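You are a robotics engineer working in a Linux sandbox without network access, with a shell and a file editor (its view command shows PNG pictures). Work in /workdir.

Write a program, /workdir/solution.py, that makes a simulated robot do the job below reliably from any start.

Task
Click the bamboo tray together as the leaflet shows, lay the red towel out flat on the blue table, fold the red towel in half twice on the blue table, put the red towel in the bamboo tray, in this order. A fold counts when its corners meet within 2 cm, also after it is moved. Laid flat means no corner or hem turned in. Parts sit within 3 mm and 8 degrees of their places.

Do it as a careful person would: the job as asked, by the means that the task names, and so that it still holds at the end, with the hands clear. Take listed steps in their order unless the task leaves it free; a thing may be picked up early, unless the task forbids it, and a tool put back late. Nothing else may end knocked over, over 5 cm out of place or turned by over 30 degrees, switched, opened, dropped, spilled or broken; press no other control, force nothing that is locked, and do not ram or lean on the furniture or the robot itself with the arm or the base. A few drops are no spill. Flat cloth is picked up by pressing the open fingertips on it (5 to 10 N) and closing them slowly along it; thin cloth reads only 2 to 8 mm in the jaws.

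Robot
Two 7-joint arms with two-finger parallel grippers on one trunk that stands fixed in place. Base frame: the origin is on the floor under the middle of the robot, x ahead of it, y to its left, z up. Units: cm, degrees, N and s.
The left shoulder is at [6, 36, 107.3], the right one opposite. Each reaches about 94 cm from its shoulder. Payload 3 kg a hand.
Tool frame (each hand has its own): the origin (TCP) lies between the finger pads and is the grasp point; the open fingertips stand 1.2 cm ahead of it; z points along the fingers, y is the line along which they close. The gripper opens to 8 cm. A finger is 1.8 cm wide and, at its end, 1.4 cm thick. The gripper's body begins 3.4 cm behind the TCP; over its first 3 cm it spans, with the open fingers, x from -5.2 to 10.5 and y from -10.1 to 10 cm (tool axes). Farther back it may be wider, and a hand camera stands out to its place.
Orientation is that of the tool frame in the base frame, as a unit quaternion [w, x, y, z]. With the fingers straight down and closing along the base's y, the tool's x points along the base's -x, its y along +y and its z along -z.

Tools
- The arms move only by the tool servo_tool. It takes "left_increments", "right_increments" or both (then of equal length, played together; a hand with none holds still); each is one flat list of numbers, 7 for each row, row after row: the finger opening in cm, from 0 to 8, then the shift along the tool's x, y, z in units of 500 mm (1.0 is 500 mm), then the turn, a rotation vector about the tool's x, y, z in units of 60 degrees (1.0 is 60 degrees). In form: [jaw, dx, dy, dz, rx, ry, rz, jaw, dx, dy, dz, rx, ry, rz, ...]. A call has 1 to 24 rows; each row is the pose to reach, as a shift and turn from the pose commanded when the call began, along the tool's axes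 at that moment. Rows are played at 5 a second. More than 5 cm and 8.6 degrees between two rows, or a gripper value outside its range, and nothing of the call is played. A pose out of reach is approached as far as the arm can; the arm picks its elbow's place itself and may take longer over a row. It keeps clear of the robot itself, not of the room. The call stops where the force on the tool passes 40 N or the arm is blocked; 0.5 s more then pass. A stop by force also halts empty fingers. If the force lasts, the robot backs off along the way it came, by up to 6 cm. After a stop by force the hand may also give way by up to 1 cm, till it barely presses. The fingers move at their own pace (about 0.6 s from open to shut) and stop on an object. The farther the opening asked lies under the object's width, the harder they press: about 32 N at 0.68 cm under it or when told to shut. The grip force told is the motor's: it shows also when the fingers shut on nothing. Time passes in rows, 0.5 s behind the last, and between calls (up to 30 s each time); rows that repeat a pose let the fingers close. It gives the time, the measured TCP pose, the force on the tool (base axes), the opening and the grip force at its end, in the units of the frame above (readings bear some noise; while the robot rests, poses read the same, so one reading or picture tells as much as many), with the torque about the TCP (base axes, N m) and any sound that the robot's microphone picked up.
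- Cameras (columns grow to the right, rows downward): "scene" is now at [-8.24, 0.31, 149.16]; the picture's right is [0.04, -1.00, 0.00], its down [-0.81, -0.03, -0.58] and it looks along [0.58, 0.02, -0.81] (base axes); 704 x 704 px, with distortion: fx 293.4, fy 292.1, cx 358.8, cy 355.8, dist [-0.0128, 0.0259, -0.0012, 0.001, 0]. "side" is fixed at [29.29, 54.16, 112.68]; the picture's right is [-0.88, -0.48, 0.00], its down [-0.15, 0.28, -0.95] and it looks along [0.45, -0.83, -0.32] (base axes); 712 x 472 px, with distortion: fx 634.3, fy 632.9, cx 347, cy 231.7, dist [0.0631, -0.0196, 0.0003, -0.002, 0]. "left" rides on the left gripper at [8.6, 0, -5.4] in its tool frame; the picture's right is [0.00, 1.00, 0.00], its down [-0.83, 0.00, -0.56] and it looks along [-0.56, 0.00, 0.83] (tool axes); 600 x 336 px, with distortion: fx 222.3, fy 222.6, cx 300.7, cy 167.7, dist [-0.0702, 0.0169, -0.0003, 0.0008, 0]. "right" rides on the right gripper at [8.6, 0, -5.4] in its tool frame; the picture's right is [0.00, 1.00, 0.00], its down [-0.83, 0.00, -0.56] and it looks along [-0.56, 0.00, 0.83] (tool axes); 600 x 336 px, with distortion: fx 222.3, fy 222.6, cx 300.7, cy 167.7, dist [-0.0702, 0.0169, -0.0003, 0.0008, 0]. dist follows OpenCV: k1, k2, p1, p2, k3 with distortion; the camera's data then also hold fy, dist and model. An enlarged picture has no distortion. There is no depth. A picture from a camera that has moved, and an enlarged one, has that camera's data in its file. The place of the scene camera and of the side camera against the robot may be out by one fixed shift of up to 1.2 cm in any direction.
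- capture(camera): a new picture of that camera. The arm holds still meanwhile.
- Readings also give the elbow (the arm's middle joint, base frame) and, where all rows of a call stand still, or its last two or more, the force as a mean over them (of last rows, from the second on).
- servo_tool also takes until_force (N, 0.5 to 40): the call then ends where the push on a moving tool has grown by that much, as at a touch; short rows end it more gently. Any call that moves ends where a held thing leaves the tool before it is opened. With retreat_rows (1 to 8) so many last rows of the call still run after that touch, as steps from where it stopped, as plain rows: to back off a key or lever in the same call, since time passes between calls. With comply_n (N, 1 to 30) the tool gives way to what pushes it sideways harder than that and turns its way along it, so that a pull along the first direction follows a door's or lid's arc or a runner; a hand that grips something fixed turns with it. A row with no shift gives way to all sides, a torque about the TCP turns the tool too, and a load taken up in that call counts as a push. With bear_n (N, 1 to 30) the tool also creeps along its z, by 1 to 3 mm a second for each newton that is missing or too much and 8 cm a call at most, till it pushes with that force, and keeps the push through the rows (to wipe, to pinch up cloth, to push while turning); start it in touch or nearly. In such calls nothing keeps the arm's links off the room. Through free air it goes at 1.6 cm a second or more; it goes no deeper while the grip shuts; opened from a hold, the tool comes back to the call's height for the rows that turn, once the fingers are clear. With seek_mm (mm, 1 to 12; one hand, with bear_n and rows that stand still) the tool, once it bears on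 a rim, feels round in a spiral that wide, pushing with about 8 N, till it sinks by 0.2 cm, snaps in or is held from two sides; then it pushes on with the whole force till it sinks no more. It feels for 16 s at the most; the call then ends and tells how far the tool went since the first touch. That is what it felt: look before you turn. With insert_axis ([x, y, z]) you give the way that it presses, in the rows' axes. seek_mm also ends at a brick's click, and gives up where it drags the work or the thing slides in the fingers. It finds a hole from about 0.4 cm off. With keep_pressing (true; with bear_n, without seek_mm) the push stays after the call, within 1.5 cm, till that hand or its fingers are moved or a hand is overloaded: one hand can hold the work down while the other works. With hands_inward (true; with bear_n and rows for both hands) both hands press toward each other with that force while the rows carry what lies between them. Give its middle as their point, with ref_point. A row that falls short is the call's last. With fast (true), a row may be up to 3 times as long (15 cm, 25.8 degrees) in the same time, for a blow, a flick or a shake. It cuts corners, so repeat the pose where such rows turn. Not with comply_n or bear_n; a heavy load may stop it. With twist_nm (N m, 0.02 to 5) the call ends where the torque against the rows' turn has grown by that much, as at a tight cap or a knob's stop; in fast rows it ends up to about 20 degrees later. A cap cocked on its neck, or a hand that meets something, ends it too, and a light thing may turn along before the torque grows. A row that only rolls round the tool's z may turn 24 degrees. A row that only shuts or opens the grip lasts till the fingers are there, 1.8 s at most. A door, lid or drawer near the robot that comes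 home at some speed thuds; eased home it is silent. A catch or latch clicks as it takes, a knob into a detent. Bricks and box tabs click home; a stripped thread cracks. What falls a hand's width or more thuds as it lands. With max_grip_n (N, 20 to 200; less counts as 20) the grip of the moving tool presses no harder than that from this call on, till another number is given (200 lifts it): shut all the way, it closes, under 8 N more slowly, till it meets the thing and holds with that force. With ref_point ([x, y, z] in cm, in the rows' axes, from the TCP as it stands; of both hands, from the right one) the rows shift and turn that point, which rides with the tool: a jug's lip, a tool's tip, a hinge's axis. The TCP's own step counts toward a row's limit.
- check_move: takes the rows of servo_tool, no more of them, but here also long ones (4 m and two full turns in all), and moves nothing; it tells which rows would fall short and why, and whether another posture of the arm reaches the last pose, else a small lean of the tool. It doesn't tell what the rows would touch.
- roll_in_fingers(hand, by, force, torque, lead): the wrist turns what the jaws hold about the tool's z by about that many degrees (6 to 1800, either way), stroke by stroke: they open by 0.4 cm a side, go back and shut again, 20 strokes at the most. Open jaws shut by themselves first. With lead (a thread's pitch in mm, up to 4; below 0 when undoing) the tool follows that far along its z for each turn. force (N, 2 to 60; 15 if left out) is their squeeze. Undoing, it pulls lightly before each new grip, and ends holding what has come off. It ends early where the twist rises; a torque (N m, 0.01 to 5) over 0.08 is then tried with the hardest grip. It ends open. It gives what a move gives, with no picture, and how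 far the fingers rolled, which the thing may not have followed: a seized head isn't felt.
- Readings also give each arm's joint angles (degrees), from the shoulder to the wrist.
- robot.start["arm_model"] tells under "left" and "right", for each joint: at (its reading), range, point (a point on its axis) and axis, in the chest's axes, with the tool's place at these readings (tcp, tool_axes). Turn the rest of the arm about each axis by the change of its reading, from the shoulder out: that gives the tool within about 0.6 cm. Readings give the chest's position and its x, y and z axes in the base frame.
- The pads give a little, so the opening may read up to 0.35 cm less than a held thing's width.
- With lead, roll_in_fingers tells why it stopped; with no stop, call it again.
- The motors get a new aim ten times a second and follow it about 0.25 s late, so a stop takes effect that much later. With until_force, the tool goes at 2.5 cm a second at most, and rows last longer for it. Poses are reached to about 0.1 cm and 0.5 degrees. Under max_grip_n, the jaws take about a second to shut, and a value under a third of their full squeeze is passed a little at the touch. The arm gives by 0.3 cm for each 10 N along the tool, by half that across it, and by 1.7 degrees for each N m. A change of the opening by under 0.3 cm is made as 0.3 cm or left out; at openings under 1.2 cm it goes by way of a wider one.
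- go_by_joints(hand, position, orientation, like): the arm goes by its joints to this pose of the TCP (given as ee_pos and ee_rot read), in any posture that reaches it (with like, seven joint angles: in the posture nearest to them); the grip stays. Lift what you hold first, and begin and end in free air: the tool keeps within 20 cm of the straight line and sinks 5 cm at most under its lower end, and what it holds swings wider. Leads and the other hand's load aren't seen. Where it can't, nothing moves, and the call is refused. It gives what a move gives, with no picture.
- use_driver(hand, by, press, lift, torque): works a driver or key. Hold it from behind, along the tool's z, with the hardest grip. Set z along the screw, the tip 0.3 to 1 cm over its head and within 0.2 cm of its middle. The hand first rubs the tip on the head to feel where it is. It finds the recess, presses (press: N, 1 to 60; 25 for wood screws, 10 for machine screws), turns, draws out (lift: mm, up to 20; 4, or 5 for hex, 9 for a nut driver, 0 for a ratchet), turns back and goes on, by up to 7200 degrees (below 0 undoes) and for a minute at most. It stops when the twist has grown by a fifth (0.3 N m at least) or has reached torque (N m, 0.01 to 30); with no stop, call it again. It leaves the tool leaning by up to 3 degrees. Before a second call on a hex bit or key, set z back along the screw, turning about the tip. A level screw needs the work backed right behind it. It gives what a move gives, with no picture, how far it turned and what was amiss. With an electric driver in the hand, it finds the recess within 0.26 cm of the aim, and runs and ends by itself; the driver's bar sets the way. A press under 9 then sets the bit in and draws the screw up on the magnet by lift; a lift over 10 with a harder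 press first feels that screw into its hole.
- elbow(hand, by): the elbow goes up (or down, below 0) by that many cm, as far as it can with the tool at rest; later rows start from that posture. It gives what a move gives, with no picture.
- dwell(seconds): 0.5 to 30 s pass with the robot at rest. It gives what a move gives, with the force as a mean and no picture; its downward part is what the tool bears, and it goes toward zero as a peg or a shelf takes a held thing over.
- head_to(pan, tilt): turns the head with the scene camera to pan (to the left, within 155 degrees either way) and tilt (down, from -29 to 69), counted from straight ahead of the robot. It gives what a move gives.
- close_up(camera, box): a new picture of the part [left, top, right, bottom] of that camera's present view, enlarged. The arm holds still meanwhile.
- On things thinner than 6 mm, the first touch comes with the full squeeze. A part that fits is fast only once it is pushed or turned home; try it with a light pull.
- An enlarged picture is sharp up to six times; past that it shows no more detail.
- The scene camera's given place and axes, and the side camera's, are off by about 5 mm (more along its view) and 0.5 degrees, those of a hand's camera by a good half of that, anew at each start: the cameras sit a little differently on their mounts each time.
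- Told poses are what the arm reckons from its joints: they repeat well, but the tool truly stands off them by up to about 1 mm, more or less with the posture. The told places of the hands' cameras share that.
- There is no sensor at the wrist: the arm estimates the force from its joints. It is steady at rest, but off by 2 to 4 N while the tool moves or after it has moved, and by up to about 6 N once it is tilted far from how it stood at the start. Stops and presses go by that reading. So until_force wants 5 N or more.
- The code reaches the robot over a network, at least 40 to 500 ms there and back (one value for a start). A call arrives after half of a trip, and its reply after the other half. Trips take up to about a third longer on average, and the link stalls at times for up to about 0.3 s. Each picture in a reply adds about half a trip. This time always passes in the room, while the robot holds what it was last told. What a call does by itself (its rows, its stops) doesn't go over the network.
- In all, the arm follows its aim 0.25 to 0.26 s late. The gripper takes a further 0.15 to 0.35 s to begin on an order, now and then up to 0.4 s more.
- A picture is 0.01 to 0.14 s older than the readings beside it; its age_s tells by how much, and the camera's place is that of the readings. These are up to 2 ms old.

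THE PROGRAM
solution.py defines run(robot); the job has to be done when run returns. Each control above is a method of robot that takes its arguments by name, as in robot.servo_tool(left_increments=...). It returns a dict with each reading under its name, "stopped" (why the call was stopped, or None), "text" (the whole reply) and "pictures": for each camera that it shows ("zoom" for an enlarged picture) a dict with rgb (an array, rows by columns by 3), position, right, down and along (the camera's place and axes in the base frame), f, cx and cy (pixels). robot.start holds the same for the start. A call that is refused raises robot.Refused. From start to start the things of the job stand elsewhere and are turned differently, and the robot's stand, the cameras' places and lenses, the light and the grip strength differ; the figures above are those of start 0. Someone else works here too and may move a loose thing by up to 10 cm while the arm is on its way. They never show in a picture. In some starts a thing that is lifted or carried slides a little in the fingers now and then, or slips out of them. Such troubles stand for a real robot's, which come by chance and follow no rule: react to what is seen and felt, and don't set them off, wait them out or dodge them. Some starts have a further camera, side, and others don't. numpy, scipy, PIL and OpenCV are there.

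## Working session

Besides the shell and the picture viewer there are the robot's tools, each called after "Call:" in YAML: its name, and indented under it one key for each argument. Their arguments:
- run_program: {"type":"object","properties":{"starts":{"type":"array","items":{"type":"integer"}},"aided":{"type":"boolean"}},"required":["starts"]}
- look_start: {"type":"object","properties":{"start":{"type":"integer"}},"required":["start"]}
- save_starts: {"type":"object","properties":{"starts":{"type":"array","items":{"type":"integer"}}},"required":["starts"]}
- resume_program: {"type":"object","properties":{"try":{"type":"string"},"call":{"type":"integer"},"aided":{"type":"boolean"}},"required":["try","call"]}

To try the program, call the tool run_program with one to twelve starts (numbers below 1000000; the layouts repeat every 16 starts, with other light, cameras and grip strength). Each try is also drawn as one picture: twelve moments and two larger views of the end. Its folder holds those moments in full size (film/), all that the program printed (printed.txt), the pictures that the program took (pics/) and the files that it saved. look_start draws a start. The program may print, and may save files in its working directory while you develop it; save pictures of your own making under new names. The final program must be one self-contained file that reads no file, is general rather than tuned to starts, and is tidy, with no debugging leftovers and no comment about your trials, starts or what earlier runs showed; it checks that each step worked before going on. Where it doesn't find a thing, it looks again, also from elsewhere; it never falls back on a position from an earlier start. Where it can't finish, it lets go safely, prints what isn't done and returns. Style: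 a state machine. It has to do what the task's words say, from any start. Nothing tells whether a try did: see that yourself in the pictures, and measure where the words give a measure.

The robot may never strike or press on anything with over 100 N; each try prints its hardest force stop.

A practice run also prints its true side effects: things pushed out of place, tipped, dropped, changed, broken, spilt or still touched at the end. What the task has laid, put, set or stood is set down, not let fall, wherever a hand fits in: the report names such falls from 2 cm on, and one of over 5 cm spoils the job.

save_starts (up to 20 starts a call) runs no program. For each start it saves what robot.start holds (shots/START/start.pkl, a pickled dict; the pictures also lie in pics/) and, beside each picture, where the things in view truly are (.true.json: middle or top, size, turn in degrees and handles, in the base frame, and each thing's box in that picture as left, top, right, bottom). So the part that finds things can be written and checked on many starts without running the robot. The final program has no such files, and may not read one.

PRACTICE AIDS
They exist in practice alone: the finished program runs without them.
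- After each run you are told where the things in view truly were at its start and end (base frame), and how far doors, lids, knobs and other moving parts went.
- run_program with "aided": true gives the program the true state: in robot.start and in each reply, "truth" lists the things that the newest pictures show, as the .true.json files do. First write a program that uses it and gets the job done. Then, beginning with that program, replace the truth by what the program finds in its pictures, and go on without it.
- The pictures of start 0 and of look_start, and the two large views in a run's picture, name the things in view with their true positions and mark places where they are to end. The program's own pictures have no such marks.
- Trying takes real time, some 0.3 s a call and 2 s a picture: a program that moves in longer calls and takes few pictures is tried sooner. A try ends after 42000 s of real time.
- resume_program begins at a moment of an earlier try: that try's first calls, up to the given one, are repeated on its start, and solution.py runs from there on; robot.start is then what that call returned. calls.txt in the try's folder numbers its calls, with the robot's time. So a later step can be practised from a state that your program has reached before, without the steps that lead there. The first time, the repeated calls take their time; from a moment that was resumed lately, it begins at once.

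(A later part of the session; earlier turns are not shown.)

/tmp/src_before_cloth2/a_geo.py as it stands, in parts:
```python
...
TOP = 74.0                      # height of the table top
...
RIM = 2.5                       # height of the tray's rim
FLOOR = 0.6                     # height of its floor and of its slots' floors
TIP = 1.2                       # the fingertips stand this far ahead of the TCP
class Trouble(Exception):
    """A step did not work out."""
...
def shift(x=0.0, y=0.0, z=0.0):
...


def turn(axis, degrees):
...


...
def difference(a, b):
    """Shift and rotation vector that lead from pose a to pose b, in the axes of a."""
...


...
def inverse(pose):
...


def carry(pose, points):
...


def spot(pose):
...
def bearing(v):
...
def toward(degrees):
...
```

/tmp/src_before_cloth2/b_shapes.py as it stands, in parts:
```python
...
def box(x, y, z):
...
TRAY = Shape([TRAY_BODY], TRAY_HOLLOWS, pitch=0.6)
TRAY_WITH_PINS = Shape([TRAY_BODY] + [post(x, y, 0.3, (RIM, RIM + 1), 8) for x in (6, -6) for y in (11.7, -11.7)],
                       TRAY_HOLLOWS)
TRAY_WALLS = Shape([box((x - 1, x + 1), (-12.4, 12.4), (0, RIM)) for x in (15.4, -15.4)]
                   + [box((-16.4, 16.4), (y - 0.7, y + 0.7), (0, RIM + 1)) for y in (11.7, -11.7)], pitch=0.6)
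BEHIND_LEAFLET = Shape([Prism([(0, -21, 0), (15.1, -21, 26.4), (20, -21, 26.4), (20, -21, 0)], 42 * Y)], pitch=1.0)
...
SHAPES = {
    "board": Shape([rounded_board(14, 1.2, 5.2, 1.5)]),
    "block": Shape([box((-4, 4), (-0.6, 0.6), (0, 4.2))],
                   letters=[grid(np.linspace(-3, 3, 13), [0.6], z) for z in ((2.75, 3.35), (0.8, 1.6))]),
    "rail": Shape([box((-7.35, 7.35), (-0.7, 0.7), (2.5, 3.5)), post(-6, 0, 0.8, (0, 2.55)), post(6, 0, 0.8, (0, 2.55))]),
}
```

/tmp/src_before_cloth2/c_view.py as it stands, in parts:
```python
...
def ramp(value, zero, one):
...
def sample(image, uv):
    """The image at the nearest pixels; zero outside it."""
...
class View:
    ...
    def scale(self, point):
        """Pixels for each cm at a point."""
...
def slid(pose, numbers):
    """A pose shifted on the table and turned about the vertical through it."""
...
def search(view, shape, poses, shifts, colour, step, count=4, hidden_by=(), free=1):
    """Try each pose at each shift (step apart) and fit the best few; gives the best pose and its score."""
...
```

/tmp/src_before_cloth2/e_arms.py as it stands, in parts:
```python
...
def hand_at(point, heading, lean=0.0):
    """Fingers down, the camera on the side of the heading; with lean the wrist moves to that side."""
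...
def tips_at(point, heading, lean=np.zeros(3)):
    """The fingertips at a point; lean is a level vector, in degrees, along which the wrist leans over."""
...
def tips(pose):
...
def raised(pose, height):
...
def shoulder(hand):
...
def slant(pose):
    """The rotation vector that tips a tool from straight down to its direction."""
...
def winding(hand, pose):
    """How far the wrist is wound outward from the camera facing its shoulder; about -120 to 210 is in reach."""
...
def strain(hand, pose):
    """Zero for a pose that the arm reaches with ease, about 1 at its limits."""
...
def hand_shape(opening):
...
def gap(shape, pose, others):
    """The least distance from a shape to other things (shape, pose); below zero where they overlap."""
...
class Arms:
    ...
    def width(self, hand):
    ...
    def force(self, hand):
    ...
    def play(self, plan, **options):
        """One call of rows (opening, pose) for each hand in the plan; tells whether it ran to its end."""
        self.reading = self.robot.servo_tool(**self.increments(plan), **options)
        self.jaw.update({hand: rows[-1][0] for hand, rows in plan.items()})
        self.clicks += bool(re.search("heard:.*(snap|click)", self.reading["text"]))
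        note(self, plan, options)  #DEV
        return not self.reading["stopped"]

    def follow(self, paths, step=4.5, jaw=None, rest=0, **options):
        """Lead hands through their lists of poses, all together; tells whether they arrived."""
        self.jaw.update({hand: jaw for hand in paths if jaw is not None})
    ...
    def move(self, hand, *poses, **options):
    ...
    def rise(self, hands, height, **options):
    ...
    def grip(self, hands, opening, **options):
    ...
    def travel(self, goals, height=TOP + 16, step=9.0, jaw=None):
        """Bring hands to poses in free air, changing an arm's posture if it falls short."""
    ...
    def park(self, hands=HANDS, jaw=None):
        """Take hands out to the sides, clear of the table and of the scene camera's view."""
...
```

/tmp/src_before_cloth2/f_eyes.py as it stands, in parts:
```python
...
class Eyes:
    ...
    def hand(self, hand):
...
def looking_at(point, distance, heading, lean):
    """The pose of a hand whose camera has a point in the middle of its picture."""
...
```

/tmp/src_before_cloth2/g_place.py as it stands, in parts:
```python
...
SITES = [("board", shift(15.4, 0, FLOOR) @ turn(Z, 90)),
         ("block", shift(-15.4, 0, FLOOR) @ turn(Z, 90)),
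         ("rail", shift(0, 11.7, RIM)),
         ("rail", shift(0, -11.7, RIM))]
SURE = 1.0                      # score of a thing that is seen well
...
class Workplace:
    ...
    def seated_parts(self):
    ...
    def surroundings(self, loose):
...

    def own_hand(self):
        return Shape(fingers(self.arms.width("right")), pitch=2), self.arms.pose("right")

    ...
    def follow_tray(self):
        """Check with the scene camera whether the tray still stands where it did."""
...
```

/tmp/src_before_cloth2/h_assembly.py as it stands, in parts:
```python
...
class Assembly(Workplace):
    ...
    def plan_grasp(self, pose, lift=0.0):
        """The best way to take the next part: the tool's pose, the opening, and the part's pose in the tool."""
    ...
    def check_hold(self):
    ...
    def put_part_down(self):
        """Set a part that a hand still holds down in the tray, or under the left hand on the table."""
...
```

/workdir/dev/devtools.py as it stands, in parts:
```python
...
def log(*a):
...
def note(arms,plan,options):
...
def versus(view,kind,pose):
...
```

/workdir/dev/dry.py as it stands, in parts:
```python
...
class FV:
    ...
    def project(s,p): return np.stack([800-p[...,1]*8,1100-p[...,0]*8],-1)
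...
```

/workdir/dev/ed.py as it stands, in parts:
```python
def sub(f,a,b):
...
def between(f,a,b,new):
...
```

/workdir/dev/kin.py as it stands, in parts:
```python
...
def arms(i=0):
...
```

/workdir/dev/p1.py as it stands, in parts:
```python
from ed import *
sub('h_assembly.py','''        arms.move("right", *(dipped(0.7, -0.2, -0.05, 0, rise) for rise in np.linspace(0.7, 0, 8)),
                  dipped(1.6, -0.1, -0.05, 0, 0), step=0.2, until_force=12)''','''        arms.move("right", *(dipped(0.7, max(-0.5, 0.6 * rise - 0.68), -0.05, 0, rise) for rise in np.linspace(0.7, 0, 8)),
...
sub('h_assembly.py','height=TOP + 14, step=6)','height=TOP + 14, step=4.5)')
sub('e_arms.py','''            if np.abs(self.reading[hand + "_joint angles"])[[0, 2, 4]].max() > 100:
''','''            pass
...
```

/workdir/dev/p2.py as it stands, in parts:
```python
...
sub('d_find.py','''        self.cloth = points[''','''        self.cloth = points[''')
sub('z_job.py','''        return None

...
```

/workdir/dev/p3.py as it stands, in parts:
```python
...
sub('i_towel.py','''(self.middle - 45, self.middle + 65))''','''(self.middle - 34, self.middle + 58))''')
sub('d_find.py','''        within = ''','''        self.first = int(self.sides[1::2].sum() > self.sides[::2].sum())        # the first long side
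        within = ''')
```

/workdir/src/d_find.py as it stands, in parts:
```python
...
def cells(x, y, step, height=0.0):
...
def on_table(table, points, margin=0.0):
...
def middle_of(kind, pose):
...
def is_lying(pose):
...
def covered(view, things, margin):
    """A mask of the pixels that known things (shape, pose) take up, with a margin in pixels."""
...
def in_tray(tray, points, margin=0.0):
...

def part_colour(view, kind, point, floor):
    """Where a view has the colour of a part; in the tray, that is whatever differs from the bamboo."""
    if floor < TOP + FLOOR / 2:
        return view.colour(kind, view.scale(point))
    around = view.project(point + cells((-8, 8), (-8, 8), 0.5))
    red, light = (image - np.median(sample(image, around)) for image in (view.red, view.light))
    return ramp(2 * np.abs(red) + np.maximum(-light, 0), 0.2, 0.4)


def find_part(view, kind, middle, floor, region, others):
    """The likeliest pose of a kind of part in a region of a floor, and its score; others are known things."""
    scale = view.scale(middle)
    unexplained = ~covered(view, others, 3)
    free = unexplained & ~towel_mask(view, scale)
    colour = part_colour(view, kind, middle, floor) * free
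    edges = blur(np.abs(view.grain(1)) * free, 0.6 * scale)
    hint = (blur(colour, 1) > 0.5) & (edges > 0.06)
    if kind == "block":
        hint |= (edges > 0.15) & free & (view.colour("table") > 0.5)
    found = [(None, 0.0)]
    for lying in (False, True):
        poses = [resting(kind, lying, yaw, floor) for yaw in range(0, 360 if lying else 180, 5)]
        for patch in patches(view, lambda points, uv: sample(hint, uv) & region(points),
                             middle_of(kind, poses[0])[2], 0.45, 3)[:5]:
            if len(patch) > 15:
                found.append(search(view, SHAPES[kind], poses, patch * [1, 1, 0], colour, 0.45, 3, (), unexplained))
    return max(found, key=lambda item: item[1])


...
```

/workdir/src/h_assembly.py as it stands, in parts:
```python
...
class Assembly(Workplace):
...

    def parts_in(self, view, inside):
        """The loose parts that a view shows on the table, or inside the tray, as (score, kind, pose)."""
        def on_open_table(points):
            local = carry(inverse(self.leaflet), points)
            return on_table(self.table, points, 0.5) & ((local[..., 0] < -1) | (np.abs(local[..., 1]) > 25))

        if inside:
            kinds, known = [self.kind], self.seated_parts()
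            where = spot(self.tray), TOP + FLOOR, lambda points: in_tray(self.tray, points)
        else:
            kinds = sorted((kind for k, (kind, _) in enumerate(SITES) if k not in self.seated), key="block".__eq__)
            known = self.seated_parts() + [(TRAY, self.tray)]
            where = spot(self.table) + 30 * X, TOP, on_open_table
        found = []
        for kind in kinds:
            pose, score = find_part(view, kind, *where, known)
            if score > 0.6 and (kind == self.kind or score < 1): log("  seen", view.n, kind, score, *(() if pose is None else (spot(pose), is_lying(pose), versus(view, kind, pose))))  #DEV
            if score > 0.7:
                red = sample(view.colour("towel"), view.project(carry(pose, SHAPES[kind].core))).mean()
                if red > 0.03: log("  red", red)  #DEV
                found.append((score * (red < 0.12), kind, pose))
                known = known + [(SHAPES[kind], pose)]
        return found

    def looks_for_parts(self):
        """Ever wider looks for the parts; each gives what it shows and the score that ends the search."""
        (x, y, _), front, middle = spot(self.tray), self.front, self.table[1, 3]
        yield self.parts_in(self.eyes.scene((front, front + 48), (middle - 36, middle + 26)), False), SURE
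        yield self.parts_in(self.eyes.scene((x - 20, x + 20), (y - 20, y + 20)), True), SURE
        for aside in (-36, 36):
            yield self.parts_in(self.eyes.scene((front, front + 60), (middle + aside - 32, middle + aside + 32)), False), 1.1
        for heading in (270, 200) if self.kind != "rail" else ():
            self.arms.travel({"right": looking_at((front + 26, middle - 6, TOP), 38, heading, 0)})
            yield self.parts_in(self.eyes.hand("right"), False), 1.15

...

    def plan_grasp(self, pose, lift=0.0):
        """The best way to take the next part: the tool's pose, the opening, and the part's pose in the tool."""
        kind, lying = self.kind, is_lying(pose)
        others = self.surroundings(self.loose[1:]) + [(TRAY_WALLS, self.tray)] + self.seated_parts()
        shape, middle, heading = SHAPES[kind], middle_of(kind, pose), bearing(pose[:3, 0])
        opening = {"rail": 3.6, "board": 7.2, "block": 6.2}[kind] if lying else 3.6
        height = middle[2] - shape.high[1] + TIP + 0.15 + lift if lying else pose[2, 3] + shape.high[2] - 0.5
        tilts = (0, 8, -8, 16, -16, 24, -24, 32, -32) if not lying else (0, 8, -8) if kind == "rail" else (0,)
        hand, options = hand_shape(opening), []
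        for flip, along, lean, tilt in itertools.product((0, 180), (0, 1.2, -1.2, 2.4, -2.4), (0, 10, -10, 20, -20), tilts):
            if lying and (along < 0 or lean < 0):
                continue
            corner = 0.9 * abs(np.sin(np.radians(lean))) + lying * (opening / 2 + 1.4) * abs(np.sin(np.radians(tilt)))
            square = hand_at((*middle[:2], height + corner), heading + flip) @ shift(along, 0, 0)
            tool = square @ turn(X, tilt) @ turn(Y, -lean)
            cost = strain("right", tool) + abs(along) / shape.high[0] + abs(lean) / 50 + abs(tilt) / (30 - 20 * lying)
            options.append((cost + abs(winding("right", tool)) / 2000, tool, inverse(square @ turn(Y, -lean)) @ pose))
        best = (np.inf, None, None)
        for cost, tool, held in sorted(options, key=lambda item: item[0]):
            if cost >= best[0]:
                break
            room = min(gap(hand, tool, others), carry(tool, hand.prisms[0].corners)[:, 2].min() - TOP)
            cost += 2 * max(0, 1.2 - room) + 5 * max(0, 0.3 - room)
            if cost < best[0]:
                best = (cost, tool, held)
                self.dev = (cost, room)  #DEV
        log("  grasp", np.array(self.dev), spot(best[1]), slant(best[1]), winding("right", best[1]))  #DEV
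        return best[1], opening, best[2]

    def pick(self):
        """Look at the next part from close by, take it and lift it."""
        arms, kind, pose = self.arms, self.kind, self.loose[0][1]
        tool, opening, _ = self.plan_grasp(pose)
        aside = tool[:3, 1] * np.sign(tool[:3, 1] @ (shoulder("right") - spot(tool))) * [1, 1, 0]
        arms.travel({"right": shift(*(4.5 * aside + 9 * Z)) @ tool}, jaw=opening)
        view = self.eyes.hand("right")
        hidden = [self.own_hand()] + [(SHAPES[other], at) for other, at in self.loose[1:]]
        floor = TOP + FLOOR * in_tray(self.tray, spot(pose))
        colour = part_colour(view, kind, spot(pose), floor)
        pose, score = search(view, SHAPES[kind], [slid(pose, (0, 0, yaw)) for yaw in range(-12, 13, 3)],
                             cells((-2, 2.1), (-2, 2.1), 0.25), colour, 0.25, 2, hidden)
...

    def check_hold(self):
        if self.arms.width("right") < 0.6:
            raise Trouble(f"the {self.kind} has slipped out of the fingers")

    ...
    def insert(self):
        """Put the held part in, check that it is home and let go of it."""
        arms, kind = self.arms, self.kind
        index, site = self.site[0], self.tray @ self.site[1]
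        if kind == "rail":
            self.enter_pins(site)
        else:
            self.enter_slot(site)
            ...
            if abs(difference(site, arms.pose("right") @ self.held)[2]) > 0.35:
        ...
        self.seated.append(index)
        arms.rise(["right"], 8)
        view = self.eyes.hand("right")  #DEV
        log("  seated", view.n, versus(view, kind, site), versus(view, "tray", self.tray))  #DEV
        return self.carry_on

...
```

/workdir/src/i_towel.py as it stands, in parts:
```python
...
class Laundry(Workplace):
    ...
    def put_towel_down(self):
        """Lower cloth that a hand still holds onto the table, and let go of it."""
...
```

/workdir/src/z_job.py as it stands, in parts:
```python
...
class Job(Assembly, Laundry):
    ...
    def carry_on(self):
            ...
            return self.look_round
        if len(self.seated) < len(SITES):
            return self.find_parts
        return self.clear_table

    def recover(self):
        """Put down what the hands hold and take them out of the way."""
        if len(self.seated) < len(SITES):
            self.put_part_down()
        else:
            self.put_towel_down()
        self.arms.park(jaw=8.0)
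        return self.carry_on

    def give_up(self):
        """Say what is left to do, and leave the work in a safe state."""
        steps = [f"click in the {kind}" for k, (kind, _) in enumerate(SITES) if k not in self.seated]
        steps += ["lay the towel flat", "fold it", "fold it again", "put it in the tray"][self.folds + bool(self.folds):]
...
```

```bash
cd /workdir && cp -r src /tmp/src_run021 && cd dev && python3 - <<'E'
from ed import *
# ---- colours and finders
between('d_find.py','def part_colour','def find_part','''def part_colour(view, kind, point, tray):
    """Where a view has the colour of a part; in front of the tray, the part has to stand out from bamboo."""
    differs = ramp(view.red - 0.3 * view.yellow, 0.22, 0.27) if kind == "board" else ramp(view.yellow, 0.36, 0.26)
    return np.where(covered(view, [(TRAY, tray)], 0), differs, view.colour(kind, view.scale(point)))


''')
sub('d_find.py','def find_part(view, kind, middle, floor, region, others):','def find_part(view, kind, middle, floor, region, tray, others):')
sub('d_find.py','''    unexplained = ~covered(view, others, 3)
''','''    unexplained = ~covered(view, others + [(TRAY, tray)] * int(floor == TOP), 3)
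''')
sub('d_find.py','part_colour(view, kind, middle, floor) * free','part_colour(view, kind, middle, tray) * free')
sub('b_shapes.py','''                   + [box((-16.4, 16.4), (y - 0.7, y + 0.7), (0, RIM + 1)) for y in (11.7, -11.7)], pitch=0.6)''','''                   + [box((-16.4, 16.4), (y - 0.7, y + 0.7), (0, RIM)) for y in (11.7, -11.7)]
                   + TRAY_WITH_PINS.prisms[1:], pitch=0.6)''')
# ---- arms
sub('e_arms.py','''        note(self, plan, options)  #DEV
        return not self.reading["stopped"]
''','''        note(self, plan, options)  #DEV
        if "left the tool" in (self.reading["stopped"] or ""):
            raise Trouble("what the hand held has slipped out of it")
        return not self.reading["stopped"]
''')
sub('g_place.py','''    def own_hand(self):''','''    def obstacles(self):
        """All that a hand must keep clear of, but for the next part."""
        return self.surroundings(self.loose[1:]) + [(TRAY_WALLS, self.tray)] + self.seated_parts()

    def own_hand(self):''')
# ---- assembly
between('h_assembly.py','    def parts_in','    def looks_for_parts','''    fumbled = False             # whether the last try to take the next part failed

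    def open_table(self, points):
        """Which points lie on the table, in front of the leaflet or beside it, and within reach."""
        local = carry(inverse(self.leaflet), points)
        return (on_table(self.table, points, 0.5) & ((local[..., 0] < -1) | (np.abs(local[..., 1]) > 25))
                & (np.linalg.norm((points - shoulder("right"))[..., :2], axis=-1) < 94))

    def parts_in(self, view, inside):
        """The loose parts that a view shows on the table, or inside the tray, as (score, kind, pose)."""
        if inside:
            kinds = [self.kind]
            where = spot(self.tray), TOP + FLOOR, lambda points: in_tray(self.tray, points)
        else:
            kinds = sorted((kind for k, (kind, _) in enumerate(SITES) if k not in self.seated), key="block".__eq__)
            where = spot(self.table) + 30 * X, TOP, self.open_table
        found, known = [], self.seated_parts()
        for kind in kinds:
            pose, score = find_part(view, kind, *where, self.tray, known)
            if score > 0.6 and (kind == self.kind or score < 1): log("  seen", view.n, kind, score, *(() if pose is None else (spot(pose), is_lying(pose), versus(view, kind, pose))))  #DEV
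            if score > 0.7:
                red = sample(view.colour("towel"), view.project(carry(pose, SHAPES[kind].core))).mean()
                if red > 0.03: log("  red", red)  #DEV
                found.append((score * (red < 0.12), kind, pose))
                known = known + [(SHAPES[kind], pose)]
        return found

    def part_near(self, view, point):
        """The next part's pose and score in a view of the right hand: on the table, in the tray or at its site."""
        kind, tray = self.kind, self.tray
        known = [self.own_hand(), *self.seated_parts(), *((SHAPES[other], at) for other, at in self.loose[1:])]
        found = [find_part(view, kind, point, floor, lambda p: region(p) & (np.linalg.norm(p - point, axis=-1) < 20), tray, known)
                 for floor, region in ((TOP, self.open_table), (TOP + FLOOR, lambda p: in_tray(tray, p, -2)))]
        colour = part_colour(view, kind, point, tray)
        found += [search(view, SHAPES[kind], [tray @ site], cells((-0.4, 0.5), (-0.4, 0.5), 0.2), colour, 0.2, 1, known)
                  for k, (other, site) in enumerate(SITES) if other == kind and k not in self.seated
                  if sample(colour, view.project(carry(tray @ site, SHAPES[kind].core))).mean() > 0.4]
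        log("  near", view.n, *((round(s, 2), spot(p), is_lying(p), versus(view, kind, p)) for p, s in found if s > 0.4))  #DEV
        return max(found, key=lambda item: item[1])

    def find_again(self):
        """Look from above for the part that was last under the right hand."""
        point = spot(self.arms.pose("right")) * [1, 1, 0] + TOP * Z
        self.arms.park(jaw=8.0)
        self.follow_tray()
        self.arms.travel({"right": looking_at(point, 33, 180, 22)})
        pose, score = self.part_near(self.eyes.hand("right"), point)
        if score < 0.6:
            return self.find_parts
        self.loose[0] = self.kind, pose
        return self.pick

''')
between('h_assembly.py','    def plan_grasp','    def check_hold','''    def plan_grasp(self, pose, lift=0.0):
        """The best way to take the next part: the tool's pose, the opening, the part's pose in the tool, the room."""
        kind, lying, others = self.kind, is_lying(pose), self.obstacles()
        shape, middle, heading = SHAPES[kind], middle_of(kind, pose), bearing(pose[:3, 0])
        openings = [{"rail": 3.6, "board": 7.2, "block": 6.2}[kind]] if lying else [3.6, 2.4]
        height = middle[2] - shape.high[1] + TIP + 0.15 + lift if lying else pose[2, 3] + shape.high[2] - 0.5
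        tilts = (0, 8, -8) if kind == "rail" else (0,) if lying else (0, 8, -8, 16, -16, 24, -24, 32, -32)
        hands, options = {opening: hand_shape(opening) for opening in openings}, []
        for flip, along, lean, tilt, opening in itertools.product(
                (0, 180), (0, 1.2, -1.2, 2.4, -2.4), (0, 10, -10, 20, -20), tilts, openings):
            if lying and (along < 0 or lean < 0):
                continue
            corner = 0.9 * abs(np.sin(np.radians(lean))) + lying * (opening / 2 + 1.4) * abs(np.sin(np.radians(tilt)))
            square = hand_at((*middle[:2], height + corner), heading + flip) @ shift(along, 0, 0)
            tool = square @ turn(X, tilt) @ turn(Y, -lean)
            cost = strain("right", tool) + abs(along) / shape.high[0] + abs(lean) / 50 + abs(tilt) / (30 - 20 * lying)
            cost += abs(winding("right", tool)) / 2000 + (openings[0] - opening) / 2
            options.append((cost, tool, opening, inverse(square @ turn(Y, -lean)) @ pose))
        least, best = np.inf, None
        for cost, tool, opening, held in sorted(options, key=lambda item: item[0]):
            if cost >= least:
                break
            room = min(gap(hands[opening], tool, others), carry(tool, hands[opening].prisms[0].corners)[:, 2].min() - TOP)
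            cost += 2 * max(0, 1.2 - room) + 5 * max(0, 0.3 - room)
            if cost < least:
                least, best = cost, (tool, opening, held, room)
        log("  grasp", least, "room", best[3], best[1], spot(best[0]), slant(best[0]), winding("right", best[0]))  #DEV
        return best

    def pick(self):
        """Look at the next part from close by, take it and lift it."""
        arms, (kind, pose) = self.arms, self.loose[0]
        tool, opening, _, _ = self.plan_grasp(pose)
        aside = tool[:3, 1] * np.sign(tool[:3, 1] @ (shoulder("right") - spot(tool))) * [1, 1, 0]
        arms.travel({"right": shift(*(4.5 * aside + 9 * Z)) @ tool}, jaw=max(opening, 3.6))
        view = self.eyes.hand("right")
        hidden = [self.own_hand()] + [(SHAPES[other], at) for other, at in self.loose[1:]]
        pose, score = search(view, SHAPES[kind], [slid(pose, (0, 0, yaw)) for yaw in range(-12, 13, 3)],
                             cells((-2, 2.1), (-2, 2.1), 0.25), part_colour(view, kind, spot(pose), self.tray), 0.25, 2, hidden)
        log("  close", view.n, score, difference(self.loose[0][1], pose)[[0, 1, 5]], versus(view, kind, pose))  #DEV
        if score < SURE:
            other, merit = self.part_near(view, spot(pose))
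            if merit > max(0.75, score + 0.2):
                self.loose[0] = kind, other
                return self.pick
            if score < 0.55:
                return self.find_parts
        self.loose[0] = kind, pose
        around = view.project(middle_of(kind, pose) + cells((-5, 5), (-5, 5), 0.5, -0.6))
        tool, opening, held, room = self.plan_grasp(pose, 0.35 * (sample(view.colour("towel"), around).mean() > 0.03))
        if room < 0.15 or self.fumbled:
            return self.shove
        self.fumbled = True
        above = tool @ shift(0, 0, -5)
        arms.travel({"right": above}, height=above[2, 3] + 4, step=4.5, jaw=opening)
        if not arms.move("right", tool, step=1.5, until_force=10):
            raise Trouble(f"the fingers do not get down round the {kind}")
        arms.grip(["right"], 0)
        across = {"rail": 1.0}.get(kind, SHAPES[kind].high[2]) if is_lying(pose) else 1.3
        log("  gripped", arms.width("right"), arms.reading["right_finger_force"], arms.force("right"))  #DEV
        if abs(arms.width("right") - across) > 0.35:
            arms.grip(["right"], opening)
            raise Trouble(f"the {kind} is not squarely in the fingers")
        self.held, self.fumbled = held, False
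        arms.move("right", raised(tool, 2.5), raised(shift(*(aside * 1.5)) @ tool, 9), step=3)
        self.check_hold()
        return self.stand_up if is_lying(pose) else self.align

    def shove(self):
        """Press on a part that is hard to take, and slide it to where the fingers have room round it."""
        arms, (kind, pose), others = self.arms, self.loose[0], self.obstacles()
        top = np.r_[middle_of(kind, pose)[:2], carry(pose, SHAPES[kind].points)[:, 2].max()]
        open_hand, shut_hand = hand_shape(6), hand_shape(0)
        start = max((tips_at(top, bearing(pose[:3, 0]) + quarter) for quarter in range(0, 360, 90)),
                    key=lambda tool: min(1, gap(shut_hand, tool, others)) - strain("right", tool))

        def merit(way):
            grasps = [tips_at(top + way - 1.1 * Z, bearing(pose[:3, 0]) + flip) for flip in (0, 180)]
            return (max(min(1.5, gap(open_hand, tool, others)) - strain("right", tool) for tool in grasps)
                    + sum(min(1.5, gap(SHAPES[kind], shift(*(way * share)) @ pose, others)) for share in (0.3, 0.65, 1))
                    - 9 * (not on_table(self.table, top + way, 5)) - np.linalg.norm(way) / 30)

        way = max((far * toward(angle) for far in (4, 7) for angle in range(0, 360, 20)), key=merit)
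        self.fumbled = False
        arms.travel({"right": raised(start, 5)}, height=top[2] + 9, step=4.5, jaw=0)
        if not arms.move("right", raised(start, -0.5), step=0.5, until_force=6):
            touch = arms.pose("right")
            arms.play({"right": [(0, shift(*(way * share)) @ touch) for share in np.r_[0, 0, np.linspace(0, 1, 12)]]}, bear_n=6)
        log("  shoved", top, way, tips(arms.pose("right")), arms.force("right"))  #DEV
        arms.rise(["right"], 8)
        return self.find_again

''')
sub('h_assembly.py','''        arms.rise(["right"], 8)
        view = self.eyes.hand("right")  #DEV
''','''        arms.rise(["right"], 8)
        view = self.eyes.hand("right")  #DEV
        pickle.dump((view.n, kind, site, self.tray), open("seat.pkl", "ab"))  #DEV
''')
sub('z_job.py','''        if len(self.seated) < len(SITES):
            self.put_part_down()
        else:
            self.put_towel_down()
        self.arms.park(jaw=8.0)
        return self.carry_on
''','''        self.put_towel_down()
        self.put_part_down()
        if self.loose and on_table(self.table, spot(self.arms.pose("right"))):
            return self.find_again
        self.arms.park(jaw=8.0)
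        return self.carry_on
''')
E
grep -n "self.loose" /workdir/src/*.py | cut -c1-170
```

```text
/workdir/src/g_place.py:22:        self.loose = []             # (kind, pose) of the parts on the table, the next one first
/workdir/src/g_place.py:37:        return self.surroundings(self.loose[1:]) + [(TRAY_WALLS, self.tray)] + self.seated_parts()
/workdir/src/g_place.py:105:        others = self.surroundings(self.loose)
/workdir/src/g_place.py:115:        others = self.surroundings(self.loose)
/workdir/src/h_assembly.py:48:        known = [self.own_hand(), *self.seated_parts(), *((SHAPES[other], at) for other, at in self.loose[1:])]
/workdir/src/h_assembly.py:67:        self.loose[0] = self.kind, pose
/workdir/src/h_assembly.py:91:        self.loose = []
/workdir/src/h_assembly.py:93:            if all(np.linalg.norm(middle_of(kind, pose) - middle_of(*other)) > 2.5 for other in self.loose):
/workdir/src/h_assembly.py:94:                self.loose.append((kind, pose))
/workdir/src/h_assembly.py:104:        if effort(self.tray) > 0.05 and not in_tray(self.tray, spot(self.loose[0][1])):
/workdir/src/h_assembly.py:146:        arms, (kind, pose) = self.arms, self.loose[0]
/workdir/src/h_assembly.py:151:        hidden = [self.own_hand()] + [(SHAPES[other], at) for other, at in self.loose[1:]]
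/workdir/src/h_assembly.py:154:        log("  close", view.n, score, difference(self.loose[0][1], pose)[[0, 1, 5]], versus(view, kind, pose))  #DEV
/workdir/src/h_assembly.py:158:                self.loose[0] = kind, other
/workdir/src/h_assembly.py:162:        self.loose[0] = kind, pose
/workdir/src/h_assembly.py:185:        arms, (kind, pose), others = self.arms, self.loose[0], self.obstacles()
/workdir/src/h_assembly.py:274:            crowded = max(0, 1 - gap(hand_shape(2), tool, self.surroundings(self.loose[1:])))
/workdir/src/z_job.py:25:        if self.loose and on_table(self.table, spot(self.arms.pose("right"))):
```

```bash
cd /workdir && grep -l check_move dev/*.py; grep -h -i "check_move" -A2 runs/*/calls.txt | head -5 | cut -c1-300; grep -rh -i "would\|reach" runs/00*/printed.txt runs/00*/log.txt runs/01[0-3]*/log.txt 2>/dev/null | cut -c1-330 | sort | uniq -c | sort -rn | head -12; grep -n check_move -B3 -A6 dev/e*.py dev/ex*.py dev/p*.py | head -50 | cut -c1-220
```

```text
dev/e4.py
6 9.2 s check_move
7 10.7 s servo_tool
8 12.2 s servo_tool
9 12.4 s check_move
10 13.8 s servo_tool
      2 45 22 every row is in reach
      2 45 12 every row is in reach
      2 30 12 left hand would fall short: row 7, 8 (row 7: the arm would meet the robot's body; short by 0.0 cm and 12.0 degrees; no clear posture reaches the last pose from here; it does with the tool turned by [3.0, 0.0, 15.0] degrees about the base axes)
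      1 {'stopped': None, 'text': "left hand would fall short: row 6, 7, 8 (row 6: the arm would meet the robot's body; short by 0.0 cm and 12.0 degrees; no clear posture reaches the last pose from here)", 'left hand would fall short': "row 6, 7, 8 (row 6: the arm would meet the robot's body; short by 0.0 cm and 12.0 degrees; no clear p
      1 pre t 11.6 left [68.68, 12.07, 107.75] F [0.7, 0.3, -0.7] w 2.99 0.0 stop None ['left hand out of reach, approached as far as the arm can: row 12 (row 12: the arm is stretched; short by 1.8 cm and 2.0 degrees)'] real 20.6
      1 laid [('left', 1.15, 33.1, [-1.1, 2.2, -0.7]), ('right', 1.07, 29.2, [-0.6, 1.5, -0.5])] None ['left hand out of reach, approached as far as the arm can: row 4 (row 4: joint 6 at its end (1 is at the shoulder); short by 1.9 cm and 0.0 degrees)']
      1 laid [('left', 0.41, 38.4, [-1.5, 0.3, -1.1]), ('right', 0.34, 7.3, [1.8, 3.5, -0.4])] None ['left hand out of reach, approached as far as the arm can: row 4 (row 4: joint 6 at its end (1 is at the shoulder); short by 1.9 cm and 0.0 degrees)']
      1 laid [('left', 0.37, 33.9, [-1.7, -3.7, 0.2]), ('right', 1.08, 31.6, [2.3, 5.5, 0.7])] None ['left hand out of reach, approached as far as the arm can: row 1 (row 1: joint 6 at its end (1 is at the shoulder); short by 1.6 cm and 0.0 degrees)']
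      1 laid [('left', 0.22, 23.3, [0.9, -1.2, 2.0]), ('right', 0.24, 10.1, [1.7, 3.3, -0.2])] None ['left hand out of reach, approached as far as the arm can: row 1 (row 1: joint 6 at its end (1 is at the shoulder); short by 1.6 cm and 0.0 degrees)']
      1 clamped [('left', 0.0, 27.4, [1.6, 2.5, 2.4]), ('right', 0.0, 27.6, [1.8, -0.5, -0.2])] None ['left hand out of reach, approached as far as the arm can: row 7 (row 7: joint 6 at its end (1 is at the shoulder); short by 0.5 cm and 0.0 degrees)']
      1 back [('left', 0.0, 27.3, [-0.2, 0.3, 0.2]), ('right', 0.0, 28.2, [-1.3, -1.0, -1.8])] None ['right hand out of reach, approached as far as the arm can: row 3 (row 3: the arm is stretched; short by 2.4 cm and 1.0 degrees)']
      1 at start [('left', 0.23, 24.0, [-0.2, -0.4, -2.0]), ('right', 0.23, 30.7, [1.1, 0.5, 0.1])] None ['right hand out of reach, approached as far as the arm can: row 5 (row 5: the arm is stretched; short by 2.1 cm and 0.0 degrees)']
dev/e4.py-1-def chk(b,h,seq):
dev/e4.py-2-    pc,Rc=b.pose(h); rows=[]
dev/e4.py-3-    for p,R in seq: rows+=[4.0]+list(Rc.T@(np.array(p)-pc)/50)+list(np.degrees(Rot.from_matrix(Rc.T@R).as_rotvec())/60)
dev/e4.py:4:    return b.r.check_move(**{h+'_increments':[float(v) for v in rows]})
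dev/e4.py-5-def run(robot):
dev/e4.py-6-    b=Bot(robot); i=start_id(robot); print('start',i); b.begin()
dev/e4.py-7-    if i==0:
dev/e4.py-8-        first=True
dev/e4.py-9-        for x in (30,38,45):
dev/e4.py-10-            for y in (5,12,19,26):
```

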